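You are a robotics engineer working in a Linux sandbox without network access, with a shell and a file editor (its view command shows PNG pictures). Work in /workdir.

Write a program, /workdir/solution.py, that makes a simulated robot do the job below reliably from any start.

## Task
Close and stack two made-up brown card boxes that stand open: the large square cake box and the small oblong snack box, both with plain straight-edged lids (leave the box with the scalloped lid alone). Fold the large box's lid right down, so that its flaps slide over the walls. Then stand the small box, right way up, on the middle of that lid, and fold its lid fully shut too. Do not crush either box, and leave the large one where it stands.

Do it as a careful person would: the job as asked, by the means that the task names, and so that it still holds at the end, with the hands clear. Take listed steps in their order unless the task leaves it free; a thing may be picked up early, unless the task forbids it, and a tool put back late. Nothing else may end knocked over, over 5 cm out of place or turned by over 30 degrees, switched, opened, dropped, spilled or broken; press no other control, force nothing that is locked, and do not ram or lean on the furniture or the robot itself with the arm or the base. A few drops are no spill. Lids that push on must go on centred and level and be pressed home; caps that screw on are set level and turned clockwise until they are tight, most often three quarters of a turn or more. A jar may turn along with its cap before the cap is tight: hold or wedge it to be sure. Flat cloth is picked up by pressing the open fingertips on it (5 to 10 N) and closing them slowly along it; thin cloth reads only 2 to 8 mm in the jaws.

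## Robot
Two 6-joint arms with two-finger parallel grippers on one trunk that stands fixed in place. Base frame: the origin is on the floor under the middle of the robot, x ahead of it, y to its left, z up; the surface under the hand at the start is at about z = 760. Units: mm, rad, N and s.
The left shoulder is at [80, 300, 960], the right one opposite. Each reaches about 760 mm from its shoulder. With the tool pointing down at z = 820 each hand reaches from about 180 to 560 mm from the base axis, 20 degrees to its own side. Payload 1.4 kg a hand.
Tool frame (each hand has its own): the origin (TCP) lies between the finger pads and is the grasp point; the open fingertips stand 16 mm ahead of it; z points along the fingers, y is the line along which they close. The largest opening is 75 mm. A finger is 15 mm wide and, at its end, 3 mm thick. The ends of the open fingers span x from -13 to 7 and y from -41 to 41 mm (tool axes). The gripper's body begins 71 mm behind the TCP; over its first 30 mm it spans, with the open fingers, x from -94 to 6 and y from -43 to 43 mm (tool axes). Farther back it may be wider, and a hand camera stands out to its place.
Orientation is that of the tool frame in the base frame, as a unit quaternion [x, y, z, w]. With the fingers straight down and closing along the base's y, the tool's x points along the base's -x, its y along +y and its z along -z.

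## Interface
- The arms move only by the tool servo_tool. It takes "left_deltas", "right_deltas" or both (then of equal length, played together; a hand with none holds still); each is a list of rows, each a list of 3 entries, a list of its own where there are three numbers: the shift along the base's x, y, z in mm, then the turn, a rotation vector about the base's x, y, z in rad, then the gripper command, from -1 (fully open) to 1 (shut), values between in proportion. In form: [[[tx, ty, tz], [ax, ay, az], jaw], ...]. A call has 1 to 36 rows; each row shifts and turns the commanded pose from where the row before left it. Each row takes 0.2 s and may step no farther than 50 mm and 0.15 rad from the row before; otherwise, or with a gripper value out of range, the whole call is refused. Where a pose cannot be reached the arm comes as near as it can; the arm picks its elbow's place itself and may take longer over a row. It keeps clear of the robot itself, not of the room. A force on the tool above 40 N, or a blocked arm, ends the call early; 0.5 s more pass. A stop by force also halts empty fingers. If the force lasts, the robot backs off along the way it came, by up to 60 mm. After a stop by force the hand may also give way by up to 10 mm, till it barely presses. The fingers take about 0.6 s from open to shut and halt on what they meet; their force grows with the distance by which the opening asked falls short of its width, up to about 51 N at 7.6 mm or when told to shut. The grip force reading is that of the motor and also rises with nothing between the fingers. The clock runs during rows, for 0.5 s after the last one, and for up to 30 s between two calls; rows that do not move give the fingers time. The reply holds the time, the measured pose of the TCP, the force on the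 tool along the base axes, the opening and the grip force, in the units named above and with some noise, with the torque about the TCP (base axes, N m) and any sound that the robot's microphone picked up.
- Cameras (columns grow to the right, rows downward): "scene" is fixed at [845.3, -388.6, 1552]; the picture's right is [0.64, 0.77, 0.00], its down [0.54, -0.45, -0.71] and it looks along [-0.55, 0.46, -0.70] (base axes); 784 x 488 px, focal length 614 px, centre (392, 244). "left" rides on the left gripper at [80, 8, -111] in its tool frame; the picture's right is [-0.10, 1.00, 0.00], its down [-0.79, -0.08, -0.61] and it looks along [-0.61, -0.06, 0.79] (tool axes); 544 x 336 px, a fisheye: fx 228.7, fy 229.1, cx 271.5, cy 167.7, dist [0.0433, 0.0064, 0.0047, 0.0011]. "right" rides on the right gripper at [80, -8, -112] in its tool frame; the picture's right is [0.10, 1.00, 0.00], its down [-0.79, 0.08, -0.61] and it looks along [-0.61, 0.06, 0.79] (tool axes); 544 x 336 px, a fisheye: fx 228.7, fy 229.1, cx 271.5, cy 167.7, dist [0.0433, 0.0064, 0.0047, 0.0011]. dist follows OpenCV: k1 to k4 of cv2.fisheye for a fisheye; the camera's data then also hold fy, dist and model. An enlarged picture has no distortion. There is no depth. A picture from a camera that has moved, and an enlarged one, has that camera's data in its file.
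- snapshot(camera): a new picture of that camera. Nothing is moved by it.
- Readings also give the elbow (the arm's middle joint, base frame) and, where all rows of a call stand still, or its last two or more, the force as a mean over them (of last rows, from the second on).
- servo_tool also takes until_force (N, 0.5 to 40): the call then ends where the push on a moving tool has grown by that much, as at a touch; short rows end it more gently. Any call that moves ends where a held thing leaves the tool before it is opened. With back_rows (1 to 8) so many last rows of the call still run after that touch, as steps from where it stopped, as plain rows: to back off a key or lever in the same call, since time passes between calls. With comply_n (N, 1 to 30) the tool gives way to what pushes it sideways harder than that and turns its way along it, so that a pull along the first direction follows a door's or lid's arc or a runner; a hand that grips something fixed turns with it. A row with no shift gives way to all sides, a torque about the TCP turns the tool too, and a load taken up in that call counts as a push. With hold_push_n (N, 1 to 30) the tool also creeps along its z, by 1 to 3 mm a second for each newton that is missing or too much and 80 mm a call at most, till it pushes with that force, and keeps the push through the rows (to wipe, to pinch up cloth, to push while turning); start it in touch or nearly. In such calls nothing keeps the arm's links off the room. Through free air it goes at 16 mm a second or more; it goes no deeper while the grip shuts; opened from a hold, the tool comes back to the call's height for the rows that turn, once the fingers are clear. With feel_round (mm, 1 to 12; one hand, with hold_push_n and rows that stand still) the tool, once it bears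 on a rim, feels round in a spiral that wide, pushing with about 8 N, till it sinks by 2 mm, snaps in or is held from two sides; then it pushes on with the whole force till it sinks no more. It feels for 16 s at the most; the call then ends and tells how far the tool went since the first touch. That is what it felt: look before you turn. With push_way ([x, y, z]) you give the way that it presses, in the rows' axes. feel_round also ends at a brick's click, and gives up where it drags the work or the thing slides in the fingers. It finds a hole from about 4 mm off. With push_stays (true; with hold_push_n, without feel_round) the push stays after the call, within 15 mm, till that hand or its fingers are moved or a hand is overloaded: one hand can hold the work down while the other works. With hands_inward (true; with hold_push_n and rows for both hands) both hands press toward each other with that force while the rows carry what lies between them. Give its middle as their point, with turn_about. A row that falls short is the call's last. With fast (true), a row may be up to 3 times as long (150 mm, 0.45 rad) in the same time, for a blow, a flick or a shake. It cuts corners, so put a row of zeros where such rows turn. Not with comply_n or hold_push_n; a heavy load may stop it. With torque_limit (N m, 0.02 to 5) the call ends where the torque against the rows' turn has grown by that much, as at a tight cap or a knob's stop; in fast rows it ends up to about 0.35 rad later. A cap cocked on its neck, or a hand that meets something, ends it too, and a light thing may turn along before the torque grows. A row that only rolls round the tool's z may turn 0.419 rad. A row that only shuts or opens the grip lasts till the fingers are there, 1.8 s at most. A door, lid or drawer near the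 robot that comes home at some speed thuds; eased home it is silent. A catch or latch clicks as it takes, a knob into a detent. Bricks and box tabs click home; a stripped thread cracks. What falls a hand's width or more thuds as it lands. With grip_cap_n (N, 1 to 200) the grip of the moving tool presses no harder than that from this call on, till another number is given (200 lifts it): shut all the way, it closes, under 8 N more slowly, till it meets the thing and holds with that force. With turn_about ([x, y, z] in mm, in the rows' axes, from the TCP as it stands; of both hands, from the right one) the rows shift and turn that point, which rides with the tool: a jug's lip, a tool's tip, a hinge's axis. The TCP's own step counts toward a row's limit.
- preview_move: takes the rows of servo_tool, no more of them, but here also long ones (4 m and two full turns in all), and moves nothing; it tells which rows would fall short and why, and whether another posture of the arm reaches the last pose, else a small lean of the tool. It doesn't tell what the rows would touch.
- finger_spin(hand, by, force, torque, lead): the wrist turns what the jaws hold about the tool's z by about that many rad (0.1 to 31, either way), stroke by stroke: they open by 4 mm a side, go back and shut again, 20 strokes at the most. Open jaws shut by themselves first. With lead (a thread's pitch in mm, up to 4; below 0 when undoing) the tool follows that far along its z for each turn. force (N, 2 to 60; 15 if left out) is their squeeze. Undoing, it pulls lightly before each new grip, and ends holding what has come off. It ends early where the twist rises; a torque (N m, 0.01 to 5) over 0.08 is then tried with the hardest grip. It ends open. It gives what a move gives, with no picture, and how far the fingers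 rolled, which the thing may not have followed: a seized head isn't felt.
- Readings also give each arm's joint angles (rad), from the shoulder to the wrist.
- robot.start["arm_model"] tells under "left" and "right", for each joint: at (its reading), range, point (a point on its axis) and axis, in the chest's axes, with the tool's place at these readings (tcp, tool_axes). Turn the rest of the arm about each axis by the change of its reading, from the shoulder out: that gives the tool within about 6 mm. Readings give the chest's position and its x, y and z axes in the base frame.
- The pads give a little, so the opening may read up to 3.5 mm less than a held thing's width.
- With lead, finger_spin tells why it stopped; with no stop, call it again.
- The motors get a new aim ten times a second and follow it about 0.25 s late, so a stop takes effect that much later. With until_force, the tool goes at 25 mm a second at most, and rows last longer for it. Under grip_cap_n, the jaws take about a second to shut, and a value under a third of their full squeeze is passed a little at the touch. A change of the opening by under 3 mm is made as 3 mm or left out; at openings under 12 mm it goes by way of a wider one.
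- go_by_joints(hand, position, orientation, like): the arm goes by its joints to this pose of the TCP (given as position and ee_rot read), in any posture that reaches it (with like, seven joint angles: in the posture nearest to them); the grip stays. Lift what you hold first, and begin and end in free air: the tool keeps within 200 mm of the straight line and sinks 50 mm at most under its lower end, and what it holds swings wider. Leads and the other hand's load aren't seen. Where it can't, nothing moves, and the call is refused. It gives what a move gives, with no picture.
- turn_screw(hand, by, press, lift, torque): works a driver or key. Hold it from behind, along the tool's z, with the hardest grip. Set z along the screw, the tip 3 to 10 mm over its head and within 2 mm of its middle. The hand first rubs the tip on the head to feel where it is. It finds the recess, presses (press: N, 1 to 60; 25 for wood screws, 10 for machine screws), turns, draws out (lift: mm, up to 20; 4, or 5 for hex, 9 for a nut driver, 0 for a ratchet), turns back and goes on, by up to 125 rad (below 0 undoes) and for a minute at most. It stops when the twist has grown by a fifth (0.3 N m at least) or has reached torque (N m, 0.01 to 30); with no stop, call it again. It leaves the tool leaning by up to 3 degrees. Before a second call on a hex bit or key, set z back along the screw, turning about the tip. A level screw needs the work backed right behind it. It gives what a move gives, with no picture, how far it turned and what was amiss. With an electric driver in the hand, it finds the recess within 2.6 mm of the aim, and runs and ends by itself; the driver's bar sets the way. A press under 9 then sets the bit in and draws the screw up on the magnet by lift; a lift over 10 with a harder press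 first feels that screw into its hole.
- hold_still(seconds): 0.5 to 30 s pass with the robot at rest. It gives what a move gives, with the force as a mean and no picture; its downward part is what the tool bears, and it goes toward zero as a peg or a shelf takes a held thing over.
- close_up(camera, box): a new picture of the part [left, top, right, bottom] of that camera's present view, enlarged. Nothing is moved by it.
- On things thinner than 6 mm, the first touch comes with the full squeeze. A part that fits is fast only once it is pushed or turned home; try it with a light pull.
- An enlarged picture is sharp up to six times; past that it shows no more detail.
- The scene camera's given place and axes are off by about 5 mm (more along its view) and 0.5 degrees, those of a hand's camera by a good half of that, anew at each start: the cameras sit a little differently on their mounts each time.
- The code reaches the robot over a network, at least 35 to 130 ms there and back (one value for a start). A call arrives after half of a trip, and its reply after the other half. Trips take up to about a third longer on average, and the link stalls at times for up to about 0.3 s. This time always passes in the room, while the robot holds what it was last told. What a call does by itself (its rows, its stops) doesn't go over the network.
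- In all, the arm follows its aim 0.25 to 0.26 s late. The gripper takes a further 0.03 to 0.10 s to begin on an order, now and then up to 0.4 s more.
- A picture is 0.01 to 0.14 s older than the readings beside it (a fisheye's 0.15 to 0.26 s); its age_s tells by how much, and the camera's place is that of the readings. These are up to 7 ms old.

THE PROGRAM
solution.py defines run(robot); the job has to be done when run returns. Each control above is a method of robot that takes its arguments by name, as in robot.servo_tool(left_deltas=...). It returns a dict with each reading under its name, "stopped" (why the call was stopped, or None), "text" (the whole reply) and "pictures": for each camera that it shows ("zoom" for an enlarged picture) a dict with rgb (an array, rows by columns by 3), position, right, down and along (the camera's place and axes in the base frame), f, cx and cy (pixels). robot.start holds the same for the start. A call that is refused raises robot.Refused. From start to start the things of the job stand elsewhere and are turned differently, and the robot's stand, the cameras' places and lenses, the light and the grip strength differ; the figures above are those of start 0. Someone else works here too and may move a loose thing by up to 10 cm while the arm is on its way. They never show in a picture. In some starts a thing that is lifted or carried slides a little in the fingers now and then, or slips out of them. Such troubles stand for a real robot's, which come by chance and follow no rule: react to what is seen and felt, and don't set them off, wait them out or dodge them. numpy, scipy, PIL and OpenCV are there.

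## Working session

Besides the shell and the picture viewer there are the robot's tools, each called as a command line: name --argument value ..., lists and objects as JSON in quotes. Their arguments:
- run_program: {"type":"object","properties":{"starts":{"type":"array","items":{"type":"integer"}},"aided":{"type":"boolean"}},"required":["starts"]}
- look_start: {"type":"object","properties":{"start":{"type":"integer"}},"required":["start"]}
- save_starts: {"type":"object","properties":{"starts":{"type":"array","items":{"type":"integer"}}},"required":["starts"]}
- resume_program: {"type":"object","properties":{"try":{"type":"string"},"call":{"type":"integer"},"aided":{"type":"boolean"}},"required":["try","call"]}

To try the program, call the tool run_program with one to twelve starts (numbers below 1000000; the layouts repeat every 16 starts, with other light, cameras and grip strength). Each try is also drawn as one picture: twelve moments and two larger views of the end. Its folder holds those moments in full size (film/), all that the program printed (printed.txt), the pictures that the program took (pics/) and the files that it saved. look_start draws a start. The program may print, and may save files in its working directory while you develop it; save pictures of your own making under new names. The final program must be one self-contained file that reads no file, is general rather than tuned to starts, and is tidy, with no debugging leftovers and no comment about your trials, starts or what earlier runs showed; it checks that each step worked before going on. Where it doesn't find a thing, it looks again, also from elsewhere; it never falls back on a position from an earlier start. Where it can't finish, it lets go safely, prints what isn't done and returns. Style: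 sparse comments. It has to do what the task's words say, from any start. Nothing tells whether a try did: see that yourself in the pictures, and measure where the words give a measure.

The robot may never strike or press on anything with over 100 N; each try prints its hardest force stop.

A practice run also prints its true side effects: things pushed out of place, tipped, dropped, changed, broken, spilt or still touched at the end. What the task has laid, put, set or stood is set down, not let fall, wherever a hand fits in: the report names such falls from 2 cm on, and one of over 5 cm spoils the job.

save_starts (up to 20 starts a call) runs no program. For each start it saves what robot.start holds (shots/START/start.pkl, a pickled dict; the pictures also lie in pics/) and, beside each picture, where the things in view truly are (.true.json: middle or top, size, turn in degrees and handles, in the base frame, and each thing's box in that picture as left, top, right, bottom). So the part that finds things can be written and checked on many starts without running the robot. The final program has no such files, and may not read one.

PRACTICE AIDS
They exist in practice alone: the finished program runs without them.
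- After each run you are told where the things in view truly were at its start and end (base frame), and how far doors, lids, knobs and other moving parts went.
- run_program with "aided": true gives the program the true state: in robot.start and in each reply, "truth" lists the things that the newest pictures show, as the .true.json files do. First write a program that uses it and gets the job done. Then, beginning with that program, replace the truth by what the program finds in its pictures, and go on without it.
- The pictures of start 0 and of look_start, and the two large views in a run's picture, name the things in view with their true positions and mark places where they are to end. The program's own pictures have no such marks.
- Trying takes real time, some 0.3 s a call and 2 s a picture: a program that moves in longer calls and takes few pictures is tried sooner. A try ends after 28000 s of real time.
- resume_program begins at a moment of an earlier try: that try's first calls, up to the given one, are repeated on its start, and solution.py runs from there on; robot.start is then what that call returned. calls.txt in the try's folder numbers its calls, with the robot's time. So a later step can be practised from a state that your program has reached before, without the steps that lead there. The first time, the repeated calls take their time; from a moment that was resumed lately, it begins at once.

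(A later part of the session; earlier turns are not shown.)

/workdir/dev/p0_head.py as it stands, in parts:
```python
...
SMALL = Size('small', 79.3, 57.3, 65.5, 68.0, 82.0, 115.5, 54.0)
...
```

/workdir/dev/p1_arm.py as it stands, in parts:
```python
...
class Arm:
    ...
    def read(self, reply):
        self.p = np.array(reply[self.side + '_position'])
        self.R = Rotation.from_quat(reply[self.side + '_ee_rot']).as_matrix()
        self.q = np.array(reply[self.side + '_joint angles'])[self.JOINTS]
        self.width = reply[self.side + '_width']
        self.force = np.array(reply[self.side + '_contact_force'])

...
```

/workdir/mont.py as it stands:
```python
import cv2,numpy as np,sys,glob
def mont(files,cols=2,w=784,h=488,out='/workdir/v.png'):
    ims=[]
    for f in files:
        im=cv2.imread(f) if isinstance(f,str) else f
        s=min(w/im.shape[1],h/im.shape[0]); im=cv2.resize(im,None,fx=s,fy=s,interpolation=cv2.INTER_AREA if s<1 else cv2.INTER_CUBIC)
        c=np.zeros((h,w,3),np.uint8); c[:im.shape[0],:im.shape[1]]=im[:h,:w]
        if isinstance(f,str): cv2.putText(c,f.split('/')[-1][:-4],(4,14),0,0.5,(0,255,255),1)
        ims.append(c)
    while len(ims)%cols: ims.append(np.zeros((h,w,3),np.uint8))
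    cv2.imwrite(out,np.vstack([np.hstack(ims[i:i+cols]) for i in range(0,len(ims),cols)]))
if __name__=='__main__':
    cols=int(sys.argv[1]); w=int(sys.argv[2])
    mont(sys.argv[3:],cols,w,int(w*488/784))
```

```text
prefold_small scene large lid {centre: [572.0, -204.0, 837.0], now: 89.8} | small {centre: [558.0, 61.0, 760.0], yaw: -4.0, tilt: 0} | small lid {centre: [560.0, 103.0, 883.0], now: 16.1}
prefold_small left large lid {centre: [572.0, -204.0, 837.0], now: 89.8} | small {centre: [558.0, 61.0, 760.0], yaw: -4.0, tilt: 0} | small lid {centre: [560.0, 103.0, 883.0], now: 16.1}
   !! 105.3 thud None
  tip over lid -4.556711089903615
end scene large lid {centre: [572.0, -204.0, 837.0], now: 89.8} | small {centre: [557.0, 60.0, 760.0], yaw: -4.0, tilt: 0} | small lid {centre: [557.0, 59.0, 827.0], now: 90.1}

start 11: the program ran to its end; ended at 113 s after 72 calls; force stops 0; side effects: none; picture: runs/010_start11/film.png
truly, at the start (base frame, mm): second large cake box lid middle [417.0, -106.0, 920.0], turned to 34.4 degrees (shut 90.0, open -30.0); small snack box middle [400.0, 90.0, 760.0], turned 0.0 degrees; top of the cake box stack top [417.0, -104.0, 920.0], turned 0.0 degrees; second small snack box lid middle [400.0, 134.0, 884.0], turned to 14.0 degrees (shut 90.0, open -30.0); second large cake box front wall middle [419.0, -249.0, 799.0], turned to 89.3 degrees (shut 0.0, open 90.0); second large cake box left front flap middle [324.0, -213.0, 799.0], turned to 89.7 degrees (shut 0.0, open 90.0); second large cake box front skirt middle [416.0, -187.0, 986.0], turned to 89.3 degrees (shut 0.0, open 90.0); second large cake box right front flap middle [515.0, -213.0, 802.0], turned to 89.7 degrees (shut 0.0, open 90.0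); second small snack box back wall middle [400.0, 147.0, 794.0], turned to 89.3 degrees (shut 0.0, open 90.0); second large cake box left skirt middle [317.0, -132.0, 901.0], turned to 89.3 degrees (shut 0.0, open 90.0); second large cake box left wall middle [322.0, -150.0, 797.0], turned to 89.3 degrees (shut 0.0, open 90.0); second large cake box right lid flap middle [515.0, -178.0, 976.0], turned to 89.3 degrees (shut 0.0, open 90.0); large cake box middle [420.0, -150.0, 762.0], turned 0.0 degrees; second small snack box left skirt middle [318.0, 107.0, 878.0], turned to 89.3 degrees (shut 0.0, open 90.0); second small snack box right skirt middle [482.0, 107.0, 878.0], turned to 89.3 degrees (shut 0.0, open 90.0); second large cake box right skirt middle [518.0, -132.0, 905.0], turned to 89.3 degrees (shut 0.0, open 90.0)
truly, at the end (base frame, mm): second large cake box lid middle [421.0, -154.0, 837.0], turned to 89.8 degrees (shut 90.0, open -30.0); small snack box middle [427.0, -163.0, 838.0], turned -2.0 degrees; second small snack box lid middle [427.0, -166.0, 904.0], turned to 90.1 degrees (shut 90.0, open -30.0); second small snack box left lid flap middle [345.0, -206.0, 877.0], turned to 89.3 degrees (shut 0.0, open 90.0); second large cake box left lid flap middle [322.0, -238.0, 804.0], turned to 89.3 degrees (shut 0.0, open 90.0); second small snack box front skirt middle [425.0, -223.0, 875.0], turned to 89.3 degrees (shut 0.0, open 90.0); second small snack box left front flap middle [349.0, -192.0, 871.0], turned to 89.6 degrees (shut 0.0, open 90.0); second small snack box front wall middle [425.0, -220.0, 869.0], turned to 89.3 degrees (shut 0.0, open 90.0); second large cake box front skirt middle [421.0, -253.0, 803.0], turned to 89.3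 degrees (shut 0.0, open 90.0); second small snack box left skirt middle [345.0, -163.0, 877.0], turned to 89.3 degrees (shut 0.0, open 90.0); second large cake box front wall middle [421.0, -250.0, 797.0], turned to 89.6 degrees (shut 0.0, open 90.0); second small snack box left wall middle [348.0, -161.0, 871.0], turned to 89.4 degrees (shut 0.0, open 90.0); second small snack box right lid flap middle [506.0, -210.0, 877.0], turned to 89.3 degrees (shut 0.0, open 90.0); second small snack box left back flap middle [350.0, -130.0, 870.0], turned to 89.6 degrees (shut 0.0, open 90.0); second large cake box left skirt middle [320.0, -154.0, 805.0], turned to 89.3 degrees (shut 0.0, open 90.0); second large cake box left wall middle [323.0, -152.0, 799.0], turned to 89.5 degrees (shut 0.0, open 90.0)
truly, parts that move: second large cake box lid turns from 90 (shut) to -30 (open) degrees: 34.4 at the start, 34.4 to 89.8 on the way, 89.8 at the end; second small snack box lid turns from 90 (shut) to -30 (open) degrees: 14 at the start, 14 to 90.1 on the way, 90.1 at the end; second large cake box front wall turns from 0 (shut) to 90 (open) degrees: 89.3 at the start, 89.3 to 89.6 on the way, 89.6 at the end; second large cake box left front flap turns from 0 (shut) to 90 (open) degrees: 89.7 at the start, 89.7 to 89.7 on the way, 89.7 at the end; second large cake box front skirt turns from 0 (shut) to 90 (open) degrees: 89.3 at the start, 89.3 to 89.3 on the way, 89.3 at the end; second large cake box right front flap turns from 0 (shut) to 90 (open) degrees: 89.7 at the start, 89.7 to 89.7 on the way, 89.7 at the end; second small snack box back wall turns from 0 (shut) to 90 (open) degrees: 89.3 at the start, 89.3 to 90.7 on the way, 90.7 at the end; second large cake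 box left skirt turns from 0 (shut) to 90 (open) degrees: 89.3 at the start, 89.3 to 89.3 on the way, 89.3 at the end
} | small {centre: [400.0, 90.0, 760.0], yaw: 0.0, tilt: 0} | small lid {centre: [400.0, 134.0, 884.0], now: 14.0}
  width 0.3
gripped scene large lid {centre: [420.0, -154.0, 837.0], now: 89.7} | small {centre: [400.0, 84.0, 761.0], yaw: 0.0, tilt: 0} | small lid {centre: [400.0, 126.0, 884.0], now: 15.2}
gripped right large lid {centre: [420.0, -154.0, 837.0], now: 89.7} | small {centre: [400.0, 84.0, 761.0], yaw: 0.0, tilt: 0} | small lid {centre: [400.0, 126.0, 884.0], now: 15.2}
  width 0.0 [-2.6 -3.2 89.3]
lifted scene large lid {centre: [420.0, -154.0, 837.0], now: 89.7} | small {centre: [395.0, 81.0, 847.0], yaw: 0.0, tilt: 2} | small lid {centre: [397.0, 126.0, 969.0], now: 16.1}
lifted right large lid {centre: [420.0, -154.0, 837.0], now: 89.7} | small {centre: [395.0, 81.0, 847.0], yaw: 0.0, tilt: 2} | small lid {centre: [397.0, 126.0, 969.0], now: 16.1}
over scene large lid {centre: [420.0, -154.0, 837.0], now: 89.7} | small {centre: [419.0, -153.0, 861.0], yaw: 0.0, tilt: 1} | small lid {centre: [416.0, -111.0, 984.0], now: 16.3}
over right large lid {centre: [420.0, -154.0, 837.0], now: 89.7} | small {centre: [419.0, -153.0, 861.0], yaw: 0.0, tilt: 1} | small lid {centre: [416.0, -111.0, 984.0], now: 16.3}
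down scene large {centre: [421.0, -151.0, 762.0], yaw: 0.0, tilt: 1} | large lid {centre: [419.0, -152.0, 837.0], now: 89.8} | small {centre: [422.0, -152.0, 839.0], yaw: 0.0, tilt: 2} | small lid {centre: [417.0, -112.0, 962.0], now: 16.2}
released right large lid {centre: [421.0, -154.0, 837.0], now: 89.8} | small {centre: [423.0, -154.0, 838.0], yaw: 0.0, tilt: 1} | small lid {centre: [423.0, -115.0, 962.0], now: 16.1}
placed scene large lid {centre: [421.0, -154.0, 837.0], now: 89.8} | small {centre: [423.0, -154.0, 838.0], yaw: 0.0, tilt: 1} | small lid {centre: [423.0, -115.0, 962.0], now: 16.1}
fold small left [ 0.32 -0.56 -0.77]
prefold_small scene large lid {centre: [421.0, -154.0, 837.0], now: 89.8} | small {centre: [423.0, -154.0, 838.0], yaw: 0.0, tilt: 1} | small lid {centre: [423.0, -115.0, 962.0], now: 16.1}
prefold_small left large lid {centre: [421.0, -154.0, 837.0], now: 89.8} | small {centre: [423.0, -154.0, 838.0], yaw: 0.0, tilt: 1} | small lid {centre: [423.0, -115.0, 962.0], now: 16.1}
   !! 100.7 thud None
  tip over lid 9.143288910096317
end scene large lid {centre: [421.0, -154.0, 837.0], now: 89.8} | small {centre: [427.0, -163.0, 838.0], yaw: -2.0, tilt: 1} | small lid {centre: [427.0, -166.0, 904.0], now: 90.1}
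```

```bash
cd /workdir
d=runs/010_start6; grep -E "^(prepick|standoff|in|gripped) " $d/printed.txt | sed 's/large lid[^|]*|//' | cut -c1-150;  python3 mont.py 3 500 $(ls $d/pics/*.png | grep -v 000_ | sed -n '5,10p')
```

```text
prepick scene  small {centre: [550.0, 40.0, 760.0], yaw: 0.0, tilt: 0} | small lid {centre: [550.0, 84.0, 884.0], now: 14.0}
prepick right  small {centre: [550.0, 40.0, 760.0], yaw: 0.0, tilt: 0} | small lid {centre: [550.0, 84.0, 884.0], now: 14.0}
standoff right  small {centre: [550.0, 40.0, 760.0], yaw: 0.0, tilt: 0} | small lid {centre: [550.0, 84.0, 884.0], now: 14.0}
in scene  small {centre: [558.0, 61.0, 760.0], yaw: -4.0, tilt: 0} | small lid {centre: [560.0, 103.0, 883.0], now: 16.1}
gripped scene  small {centre: [558.0, 61.0, 760.0], yaw: -4.0, tilt: 0} | small lid {centre: [560.0, 103.0, 883.0], now: 16.1}
gripped right  small {centre: [558.0, 61.0, 760.0], yaw: -4.0, tilt: 0} | small lid {centre: [560.0, 103.0, 883.0], now: 16.1}
```

View /workdir/v.png

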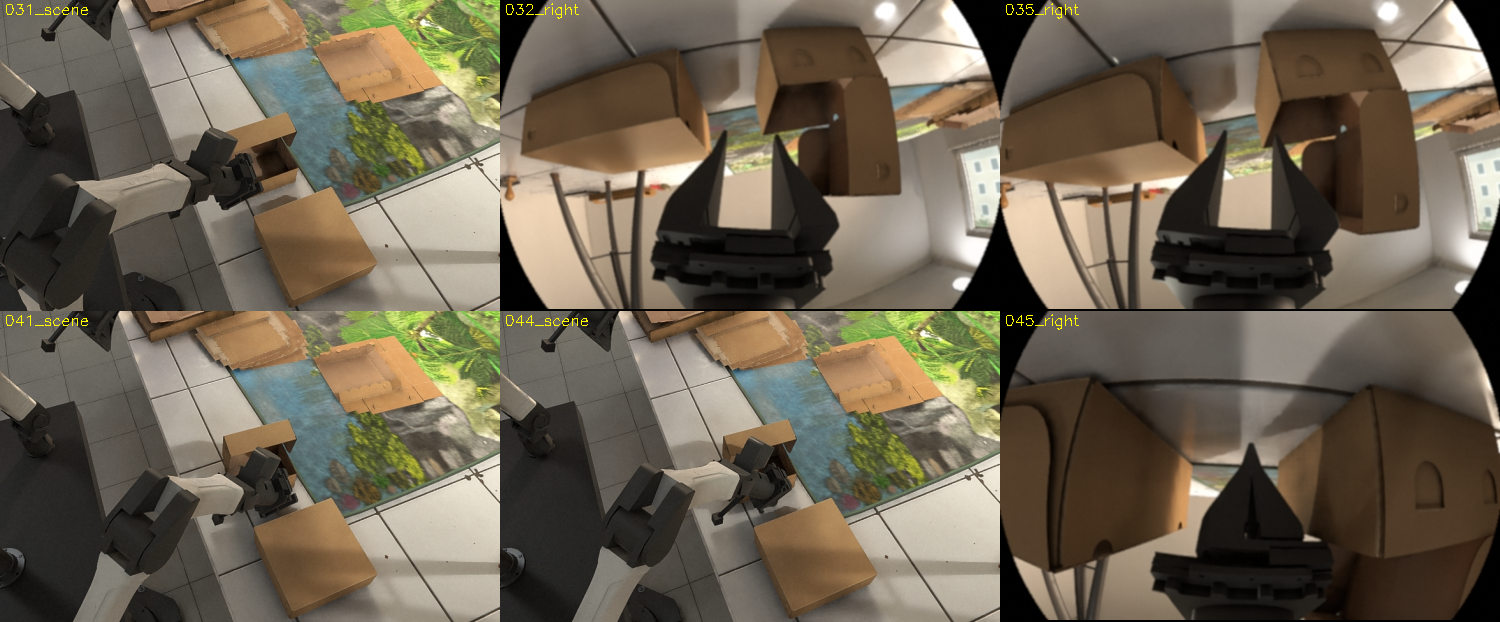

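```bash
cd /workdir/dev; cat > data.py <<'E'
import pickle,json,glob,os,time,sys
import numpy as np
np.set_printoptions(precision=2,suppress=True,linewidth=170)
def load_parts(*fs):
    g=sys._getframe(1).f_globals
    exec(compile(''.join(open('/workdir/dev/'+f).read() for f in fs),'parts','exec'),g)
def start(s):
    st=pickle.load(open(f'/workdir/shots/{s}/start.pkl','rb')); th={}
    for c in ['scene','left','right']:
        for t in json.load(open(f'/workdir/shots/{s}/pics/000_{c}.true.json'))['things']: th[t['name']]=t
    return st,np.array(th['small snack box']['centre'])
def log(run): return pickle.load(open(f'/workdir/runs/{run}/log.pkl','rb'))
E
cat > t3.py <<'E'
from data import *
load_parts('p0_head.py','p1_arm.py','aid.py')
sys.path.insert(0,'..'); from mont import mont
def feats(rgb):
    l=np.log(cv2.GaussianBlur(rgb.astype(np.float32),(0,0),1.0)+6)
    return l[...,0]-l[...,2], l[...,1]-l[...,2], l.mean(2)
ims=[]
recs=[start(s)[0]['pictures']['scene'] for s in (1,13,24,25,38,40)]
for r in ['009_start12','010_start0','010_start3','010_start4','010_start6','010_start11']:
    recs+=[x['cam'] for x in log(r) if x['tag']=='prepick' and x['camera']!='scene'][:1]
for c in recs:
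    w,g,l=feats(c['rgb'])
    ok=l>np.percentile(l,30)
    ref=np.percentile(w[ok],35)
    B=np.clip((w-ref-0.2)/0.2,0,1)
    gref=np.median(g[ok&(abs(w-ref)<0.05)])
    h=(g-gref)/np.maximum(w-ref,1e-3)
    print(round(ref,2),round(gref,2),np.percentile((w-ref)[B>.5],[10,50,90]),np.percentile(h[B>.5],[10,50,90]),end=' | ')
    ims.append(cv2.applyColorMap(np.uint8(np.clip((w-ref+0.1)/1.0,0,1)*255),cv2.COLORMAP_TURBO))
mont(ims,4,392,244)
E
python3 t3.py
```

```text
0.06 0.02 [0.36 0.47 0.58] [0.37 0.56 0.61] | 0.14 0.06 [0.37 0.51 0.61] [0.4  0.55 0.63] | -0.07 -0.05 [0.33 0.48 0.63] [0.46 0.57 1.31] | 0.17 0.07 [0.36 0.49 0.59] [0.35 0.54 0.6 ] | 0.12 0.06 [0.35 0.49 0.62] [0.49 0.57 1.22] | -0.01 0.02 [0.36 0.53 0.61] [0.37 0.56 0.61] | 0.0 0.02 [0.44 0.52 0.57] [0.46 0.54 0.56] | 0.1 0.05 [0.41 0.54 0.61] [0.46 0.54 0.57] | 0.04 0.03 [0.44 0.52 0.58] [0.49 0.57 0.6 ] | 0.09 0.08 [0.4  0.48 0.53] [0.46 0.53 0.56] | 0.18 0.09 [0.38 0.46 0.56] [0.5  0.59 0.6 ] | 0.1 0.06 [0.36 0.44 0.5 ] [0.42 0.52 0.54] | 
```

View /workdir/v.png

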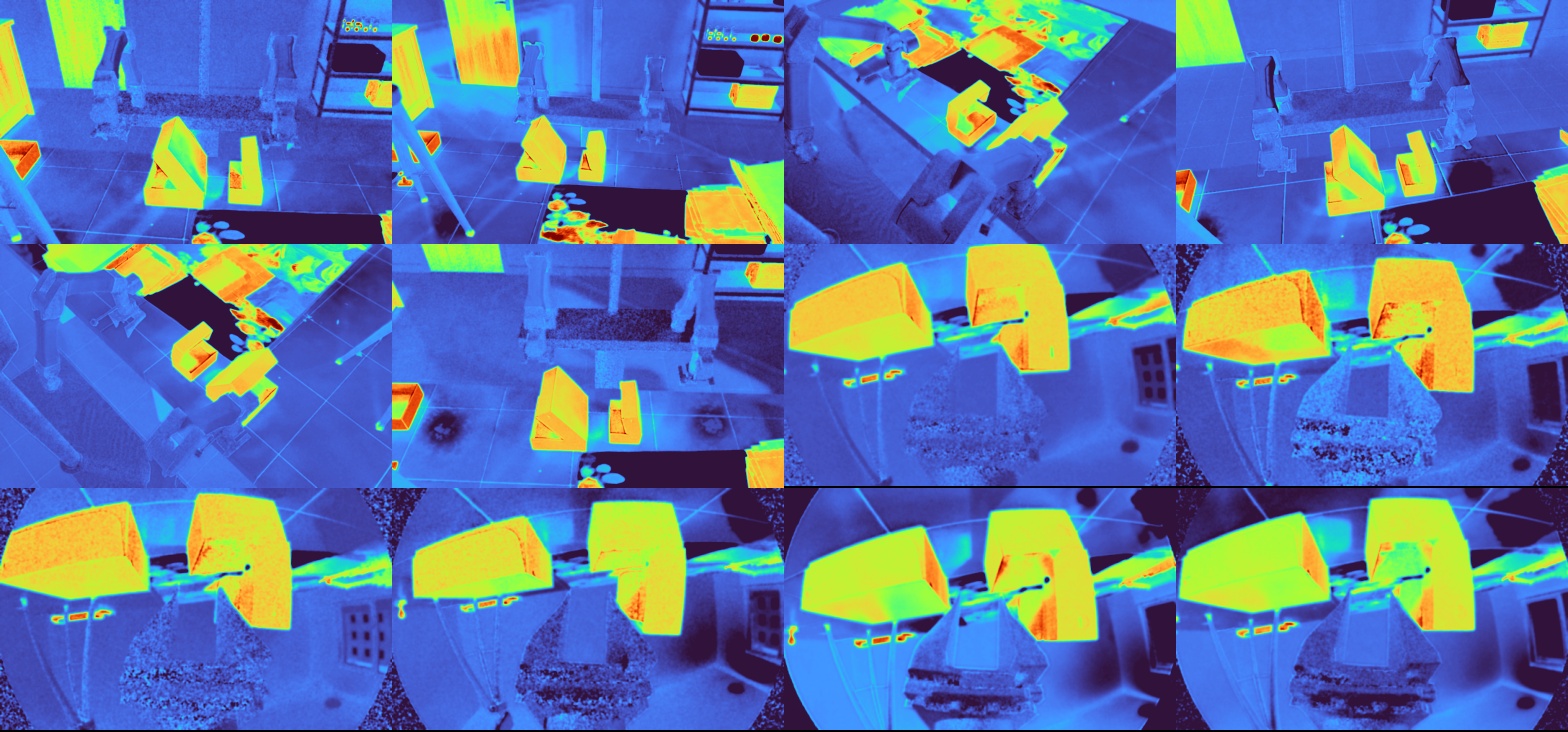

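```bash
cd /workdir; ls; ls dev runs; cat dev/p0_head.py dev/p1_arm.py
```

```text
dev
m0.png
m1.png
m2.png
m3.png
mont.py
parts.py
pics
runs
shots
show.py
solution.py
start0
v.png
dev:
aid.py
base.py
data.py
e1.py
e2.py
e3.py
e4.py
kin.py
p0_head.py
p1_arm.py
p3_plan.py
t1.py
t2.py
t3.py

runs:
002_start12
003_start12
004_start12
005_start12
006_start12
009_start12
010_start0
010_start1
010_start11
010_start3
010_start4
010_start6
"""Shut the large cake box, stand the small snack box on its lid, and shut that one too."""
import itertools
from dataclasses import dataclass, replace

import cv2
import numpy as np
from scipy.spatial.transform import Rotation

TABLE = 760.0
X, Y, Z = np.eye(3)
DEG = np.pi / 180
FINGERTIP = 16.0


class Trouble(Exception):
    pass


# ---------------------------------------------------------------- geometry

def unit(v):
    v = np.asarray(v, float)
    return v / np.linalg.norm(v, axis=-1, keepdims=True)


def rot(v):
    return cv2.Rodrigues(np.asarray(v, float))[0]


def rotvec(R):
    return Rotation.from_matrix(R).as_rotvec()


def frame(z, y):
    z = unit(z)
    y = unit(y - (y @ z) * z)
    return np.column_stack([np.cross(y, z), y, z])


def line(a, b, gap):
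    a, b = np.asarray(a, float), np.asarray(b, float)
    return np.linspace(a, b, max(2, int(np.linalg.norm(b - a) / gap) + 2))


def block_faces(lo, hi, gap=12):
    axes = [line([a], [b], gap)[:, 0] for a, b in zip(lo, hi)]
    grid = np.stack(np.meshgrid(*axes), -1).reshape(-1, 3)
    return grid[((grid == lo) | (grid == hi)).any(1)]


@dataclass(frozen=True)
class Size:
    name: str
    half_x: float
    half_y: float
    rim: float
    hinge: float
    lid_half_x: float
    lid_length: float
    skirt: float


LARGE = Size('large', 98.0, 99.5, 73.5, 76.0, 101.0, 200.0, 63.0)
SMALL = Size('small', 79.3, 57.3, 65.5, 68.0, 82.0, 115.5, 54.0)


@dataclass(frozen=True)
class Box:
    """Origin in the middle of the bottom, x along the hinge, y toward it; lid 0 upright, 90 degrees shut."""
    size: Size
    p: np.ndarray
    R: np.ndarray
    lid: float

    def at(self, v):
        return self.p + np.asarray(v, float) @ self.R.T

    def lid_axes(self):
        """Along the hinge, out of the lid's outer face, away from the hinge."""
        return self.R @ rot(self.lid * X)

    def on_lid(self, v):
        return self.at([0, self.size.half_y, self.size.hinge]) + np.asarray(v, float) @ self.lid_axes().T

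    def moved(self, R, p):
        return replace(self, p=R @ self.p + p, R=R @ self.R)

    @property
    def yaw(self):
        return np.arctan2(self.R[1, 0], self.R[0, 0])

    @property
    def tilt(self):
        return np.arccos(np.clip(self.R[2, 2], -1, 1))

    def slabs(self):
        """The panels as (middle, axes, half sizes): bottom, front, back, sides, then the lid's."""
        s, L = self.size, self.lid_axes()
        a, b, h = s.half_x, s.half_y, s.rim / 2
        c, l, d = s.lid_half_x, s.lid_length / 2, s.skirt / 2
        base = [([0, 0, 0], [a, b, 0]), ([0, -b, h], [a, 0, h]), ([0, b, h], [a, 0, h]),
                ([-a, 0, h], [0, b, h]), ([a, 0, h], [0, b, h])]
        lid = [([0, 0, l], [c, 0, l]), ([0, -d, 2 * l], [c, d, 0]), ([-c, -d, l], [0, d, l]), ([c, -d, l], [0, d, l])]
        return [(self.at(m), self.R, e) for m, e in base] + [(self.on_lid(m), L, e) for m, e in lid]


def gap(points, slabs):
    best = np.inf
    for middle, axes, half in slabs:
        out = np.maximum(np.abs((points - middle) @ axes) - half, 0)
        best = min(best, (out * out).sum(1).min())
    return np.sqrt(best)


def finger_points(width):
    z = np.linspace(FINGERTIP, -66, 11)
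    back = np.interp(-z, [-16, 0, 30, 53, 66], [-9, -19, -46, -79, -94])
    thick = np.interp(-z, [-16, 0, 20, 40, 66], [3, 6, 12, 19, 26])
    one = np.vstack([line([7, width / 2 + t, h], [b, width / 2 + t, h], 11)
                     for h, b, k in zip(z, back, thick) for t in (0, k)])
    return np.vstack([one, one * [1, -1, 1]])


HAND_BODY = np.vstack([block_faces([-94, -44, -92], [6, 44, -71]), block_faces([-72, -28, -190], [-16, 28, -92], 20),
                       block_faces([68, -20, -127], [98, 20, -95], 15), line([-16, 0, -111], [70, 0, -111], 10)])
ROOM = [(np.array([800, 0, TABLE - 500]), np.eye(3), [2000, 2000, 500])]
TRUNK = [(np.array([20, 0, 850]), np.eye(3), [110, 450, 50]), (np.array([0, 0, 1200]), np.eye(3), [50, 50, 400])]


# ---------------------------------------------------------------- arms

class Arm:
    JOINTS = [0, 1, 3, 4, 5, 6]

    def __init__(self, robot, side):
        self.robot, self.side = robot, side
        self.out = 1 if side == 'left' else -1
        model, chest = robot.start['arm_model'][side], np.array(robot.start['chest position'])
        self.q0 = np.array(model['at'])[self.JOINTS]
        self.lo, self.hi = np.array(model['range'])[self.JOINTS].T
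        self.points = np.array(model['point'])[self.JOINTS] + chest
        self.axes = unit(np.array(model['axis'])[self.JOINTS])
        self.tcp = np.array(model['tcp']) + chest
        self.tool = Rotation.from_matrix(np.array(model['tool_axes']).T).as_matrix()
        self.read(robot.start)
        self.aim = self.p, self.R
        self.opening = self.width

    def read(self, reply):
        self.p = np.array(reply[self.side + '_position'])
        self.R = Rotation.from_quat(reply[self.side + '_ee_rot']).as_matrix()
        self.q = np.array(reply[self.side + '_joint angles'])[self.JOINTS]
        self.width = reply[self.side + '_width']
        self.force = np.array(reply[self.side + '_contact_force'])

    def chain(self, q):
        R, t = np.eye(3), np.zeros(3)
        points, axes = np.empty((6, 3)), np.empty((6, 3))
        for i, (p, a, d) in enumerate(zip(self.points, self.axes, q - self.q0)):
            points[i], axes[i] = R @ p + t, R @ a
            R = R @ rot(a * d)
            t = points[i] - R @ p
        return R @ self.tcp + t, R @ self.tool, points, axes

    def solve(self, p, R, q=None):
        """Joint angles for a pose, or None where it is out of reach."""
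        q, last = self.q0 if q is None else q, np.inf
        for step in range(30):
            here, now, points, axes = self.chain(q)
            miss = np.r_[p - here, 200 * cv2.Rodrigues(R @ now.T)[0][:, 0]]
            size = np.linalg.norm(miss)
            if size < 0.5:
                return q
            if step > 6 and size > 0.97 * last:
                break
            J = np.vstack([np.cross(axes, here - points).T, 200 * axes.T])
            dq = np.linalg.solve(J.T @ J + 100 * np.eye(6), J.T @ miss)
            q, last = np.clip(q + dq / max(1, np.abs(dq).max() / 0.5), self.lo, self.hi), size
        return None

    def spare(self, q):
        """How far the joints are from their ends, and the elbow from being stretched."""
        return min(np.minimum(q - self.lo, self.hi - q).min(), 0.6 * (q[2] - 0.4))

    def follow(self, poses):
        qs = []
        for p, R in poses:
            q = self.solve(p, R, qs[-1] if qs else None)
            if q is None:
                return None
            qs.append(q)
        return qs

    def links(self, q):
        points = self.chain(q)[2]
        return np.vstack([line(points[i], points[i + 1], 30) for i in range(1, 5)])

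    def as_slabs(self):
        hand = self.p + self.R @ [0, 0, -70], self.R, [95, 50, 90]
        return [hand] + [(p, np.eye(3), [40, 40, 40]) for p in self.links(self.q)[::2]]

    def room(self, q, slabs, shape):
        p, R = self.chain(q)[:2]
        return min(gap(p + shape @ R.T, slabs), gap(self.links(q)[6:], slabs) - 48)

    def shape(self, width=None):
        return np.vstack([finger_points(self.opening if width is None else width), HAND_BODY])

    def play(self, rows, **options):
        jaw = float(np.clip(1 - self.opening / 37.5, -1, 1))
        rows = [[list(map(float, shift)), list(map(float, turn)), jaw] for shift, turn in rows]
        for i in range(0, len(rows), 36):
            reply = self.robot.servo_tool(**{self.side + '_deltas': rows[i:i + 36]}, **options)
            self.read(reply)
            if reply.get('heard') or reply['stopped']: print('   !!', reply['t'], reply.get('heard'), reply['stopped'])  # DEV
            if reply['stopped']:
                self.aim = self.p, self.R
                return False
        return True

    def move(self, poses, step=30.0, **options):
        rows = []
        for p, R in poses:
            shift, turn = p - self.aim[0], rotvec(R @ self.aim[1].T)
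            n = int(max(np.linalg.norm(shift) / step, np.linalg.norm(turn) / min(0.13, step / 150))) + 1
            rows += [(shift / n, turn / n)] * n
            self.aim = p, R
        return self.play(rows, **options)

    def shift(self, by, step=30.0):
        return self.move([(self.aim[0] + by, self.aim[1])], step)

    def settle(self, p, R, close=2.5, tries=3):
        """The soft joints come to rest off their aim: aim off until the readings agree."""
        for _ in range(tries):
            shift, turn = p - self.p, rotvec(R @ self.R.T)
            if np.linalg.norm(shift) < close and np.linalg.norm(turn) < 0.03:
                break
            shift /= max(1, np.linalg.norm(shift) / 12)
            turn /= max(1, np.linalg.norm(turn) / 0.05)
            self.move([(self.aim[0] + shift, rot(0.7 * turn) @ self.aim[1])], 8)

    def set_jaws(self, opening, **options):
        self.opening = opening
        return self.play([(0 * X, 0 * X)] * 4, **options)

    def travel(self, q, slabs):
        """Go to joint angles q through free air, by way of other postures where the direct way is blocked."""
        shape, slabs = self.shape()[::2], slabs + ROOM + TRUNK
        ends = [self.q, q]
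        need = min(35, *(self.room(e, slabs, shape) - 4 for e in ends))

        def stepped(e):
            p, R = self.chain(e)[:2]
            ways = [60 * Z, 120 * Z, 200 * Z, -80 * R[:, 2], 100 * Z - 80 * R[:, 2], 100 * Z - 120 * X, -150 * X,
                    160 * Z - 160 * X, 80 * self.out * Y]
            return [v for v in (self.solve(p + w, R, e) for w in ways) if v is not None]

        known = {}

        def free(a, b):
            key = a.tobytes() + b.tobytes()
            if key not in known:
                known[key] = all(self.room(v, slabs, shape) >= need for v in line(a, b, 0.07))
            return known[key]

        routes = [ends]
        if not free(*ends):
            first, last = stepped(self.q), stepped(q)
            high = [np.array([(self.q[0] + q[0]) / 2, lean, 1.3, 0.7, 1.57, 0]) for lean in (-0.3, 0.1)]
            routes = [[self.q, *via, q] for via in itertools.chain(
                zip(first + last + high), itertools.product(first, last), itertools.product(first, high, last))]
            routes.sort(key=lambda r: np.linalg.norm(np.diff(r, axis=0), axis=1).sum())
        for route in routes:
            legs = list(zip(route, route[1:]))
            if all(free(a, b) for a, b in legs):
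                self.aim = self.p, self.R
                if not self.move([self.chain(v)[:2] for a, b in legs for v in line(a, b, 0.075)[1:]], 45):
                    raise Trouble('the %s arm met something on its way' % self.side)
                return
        raise Trouble('no free way for the %s arm' % self.side)
```

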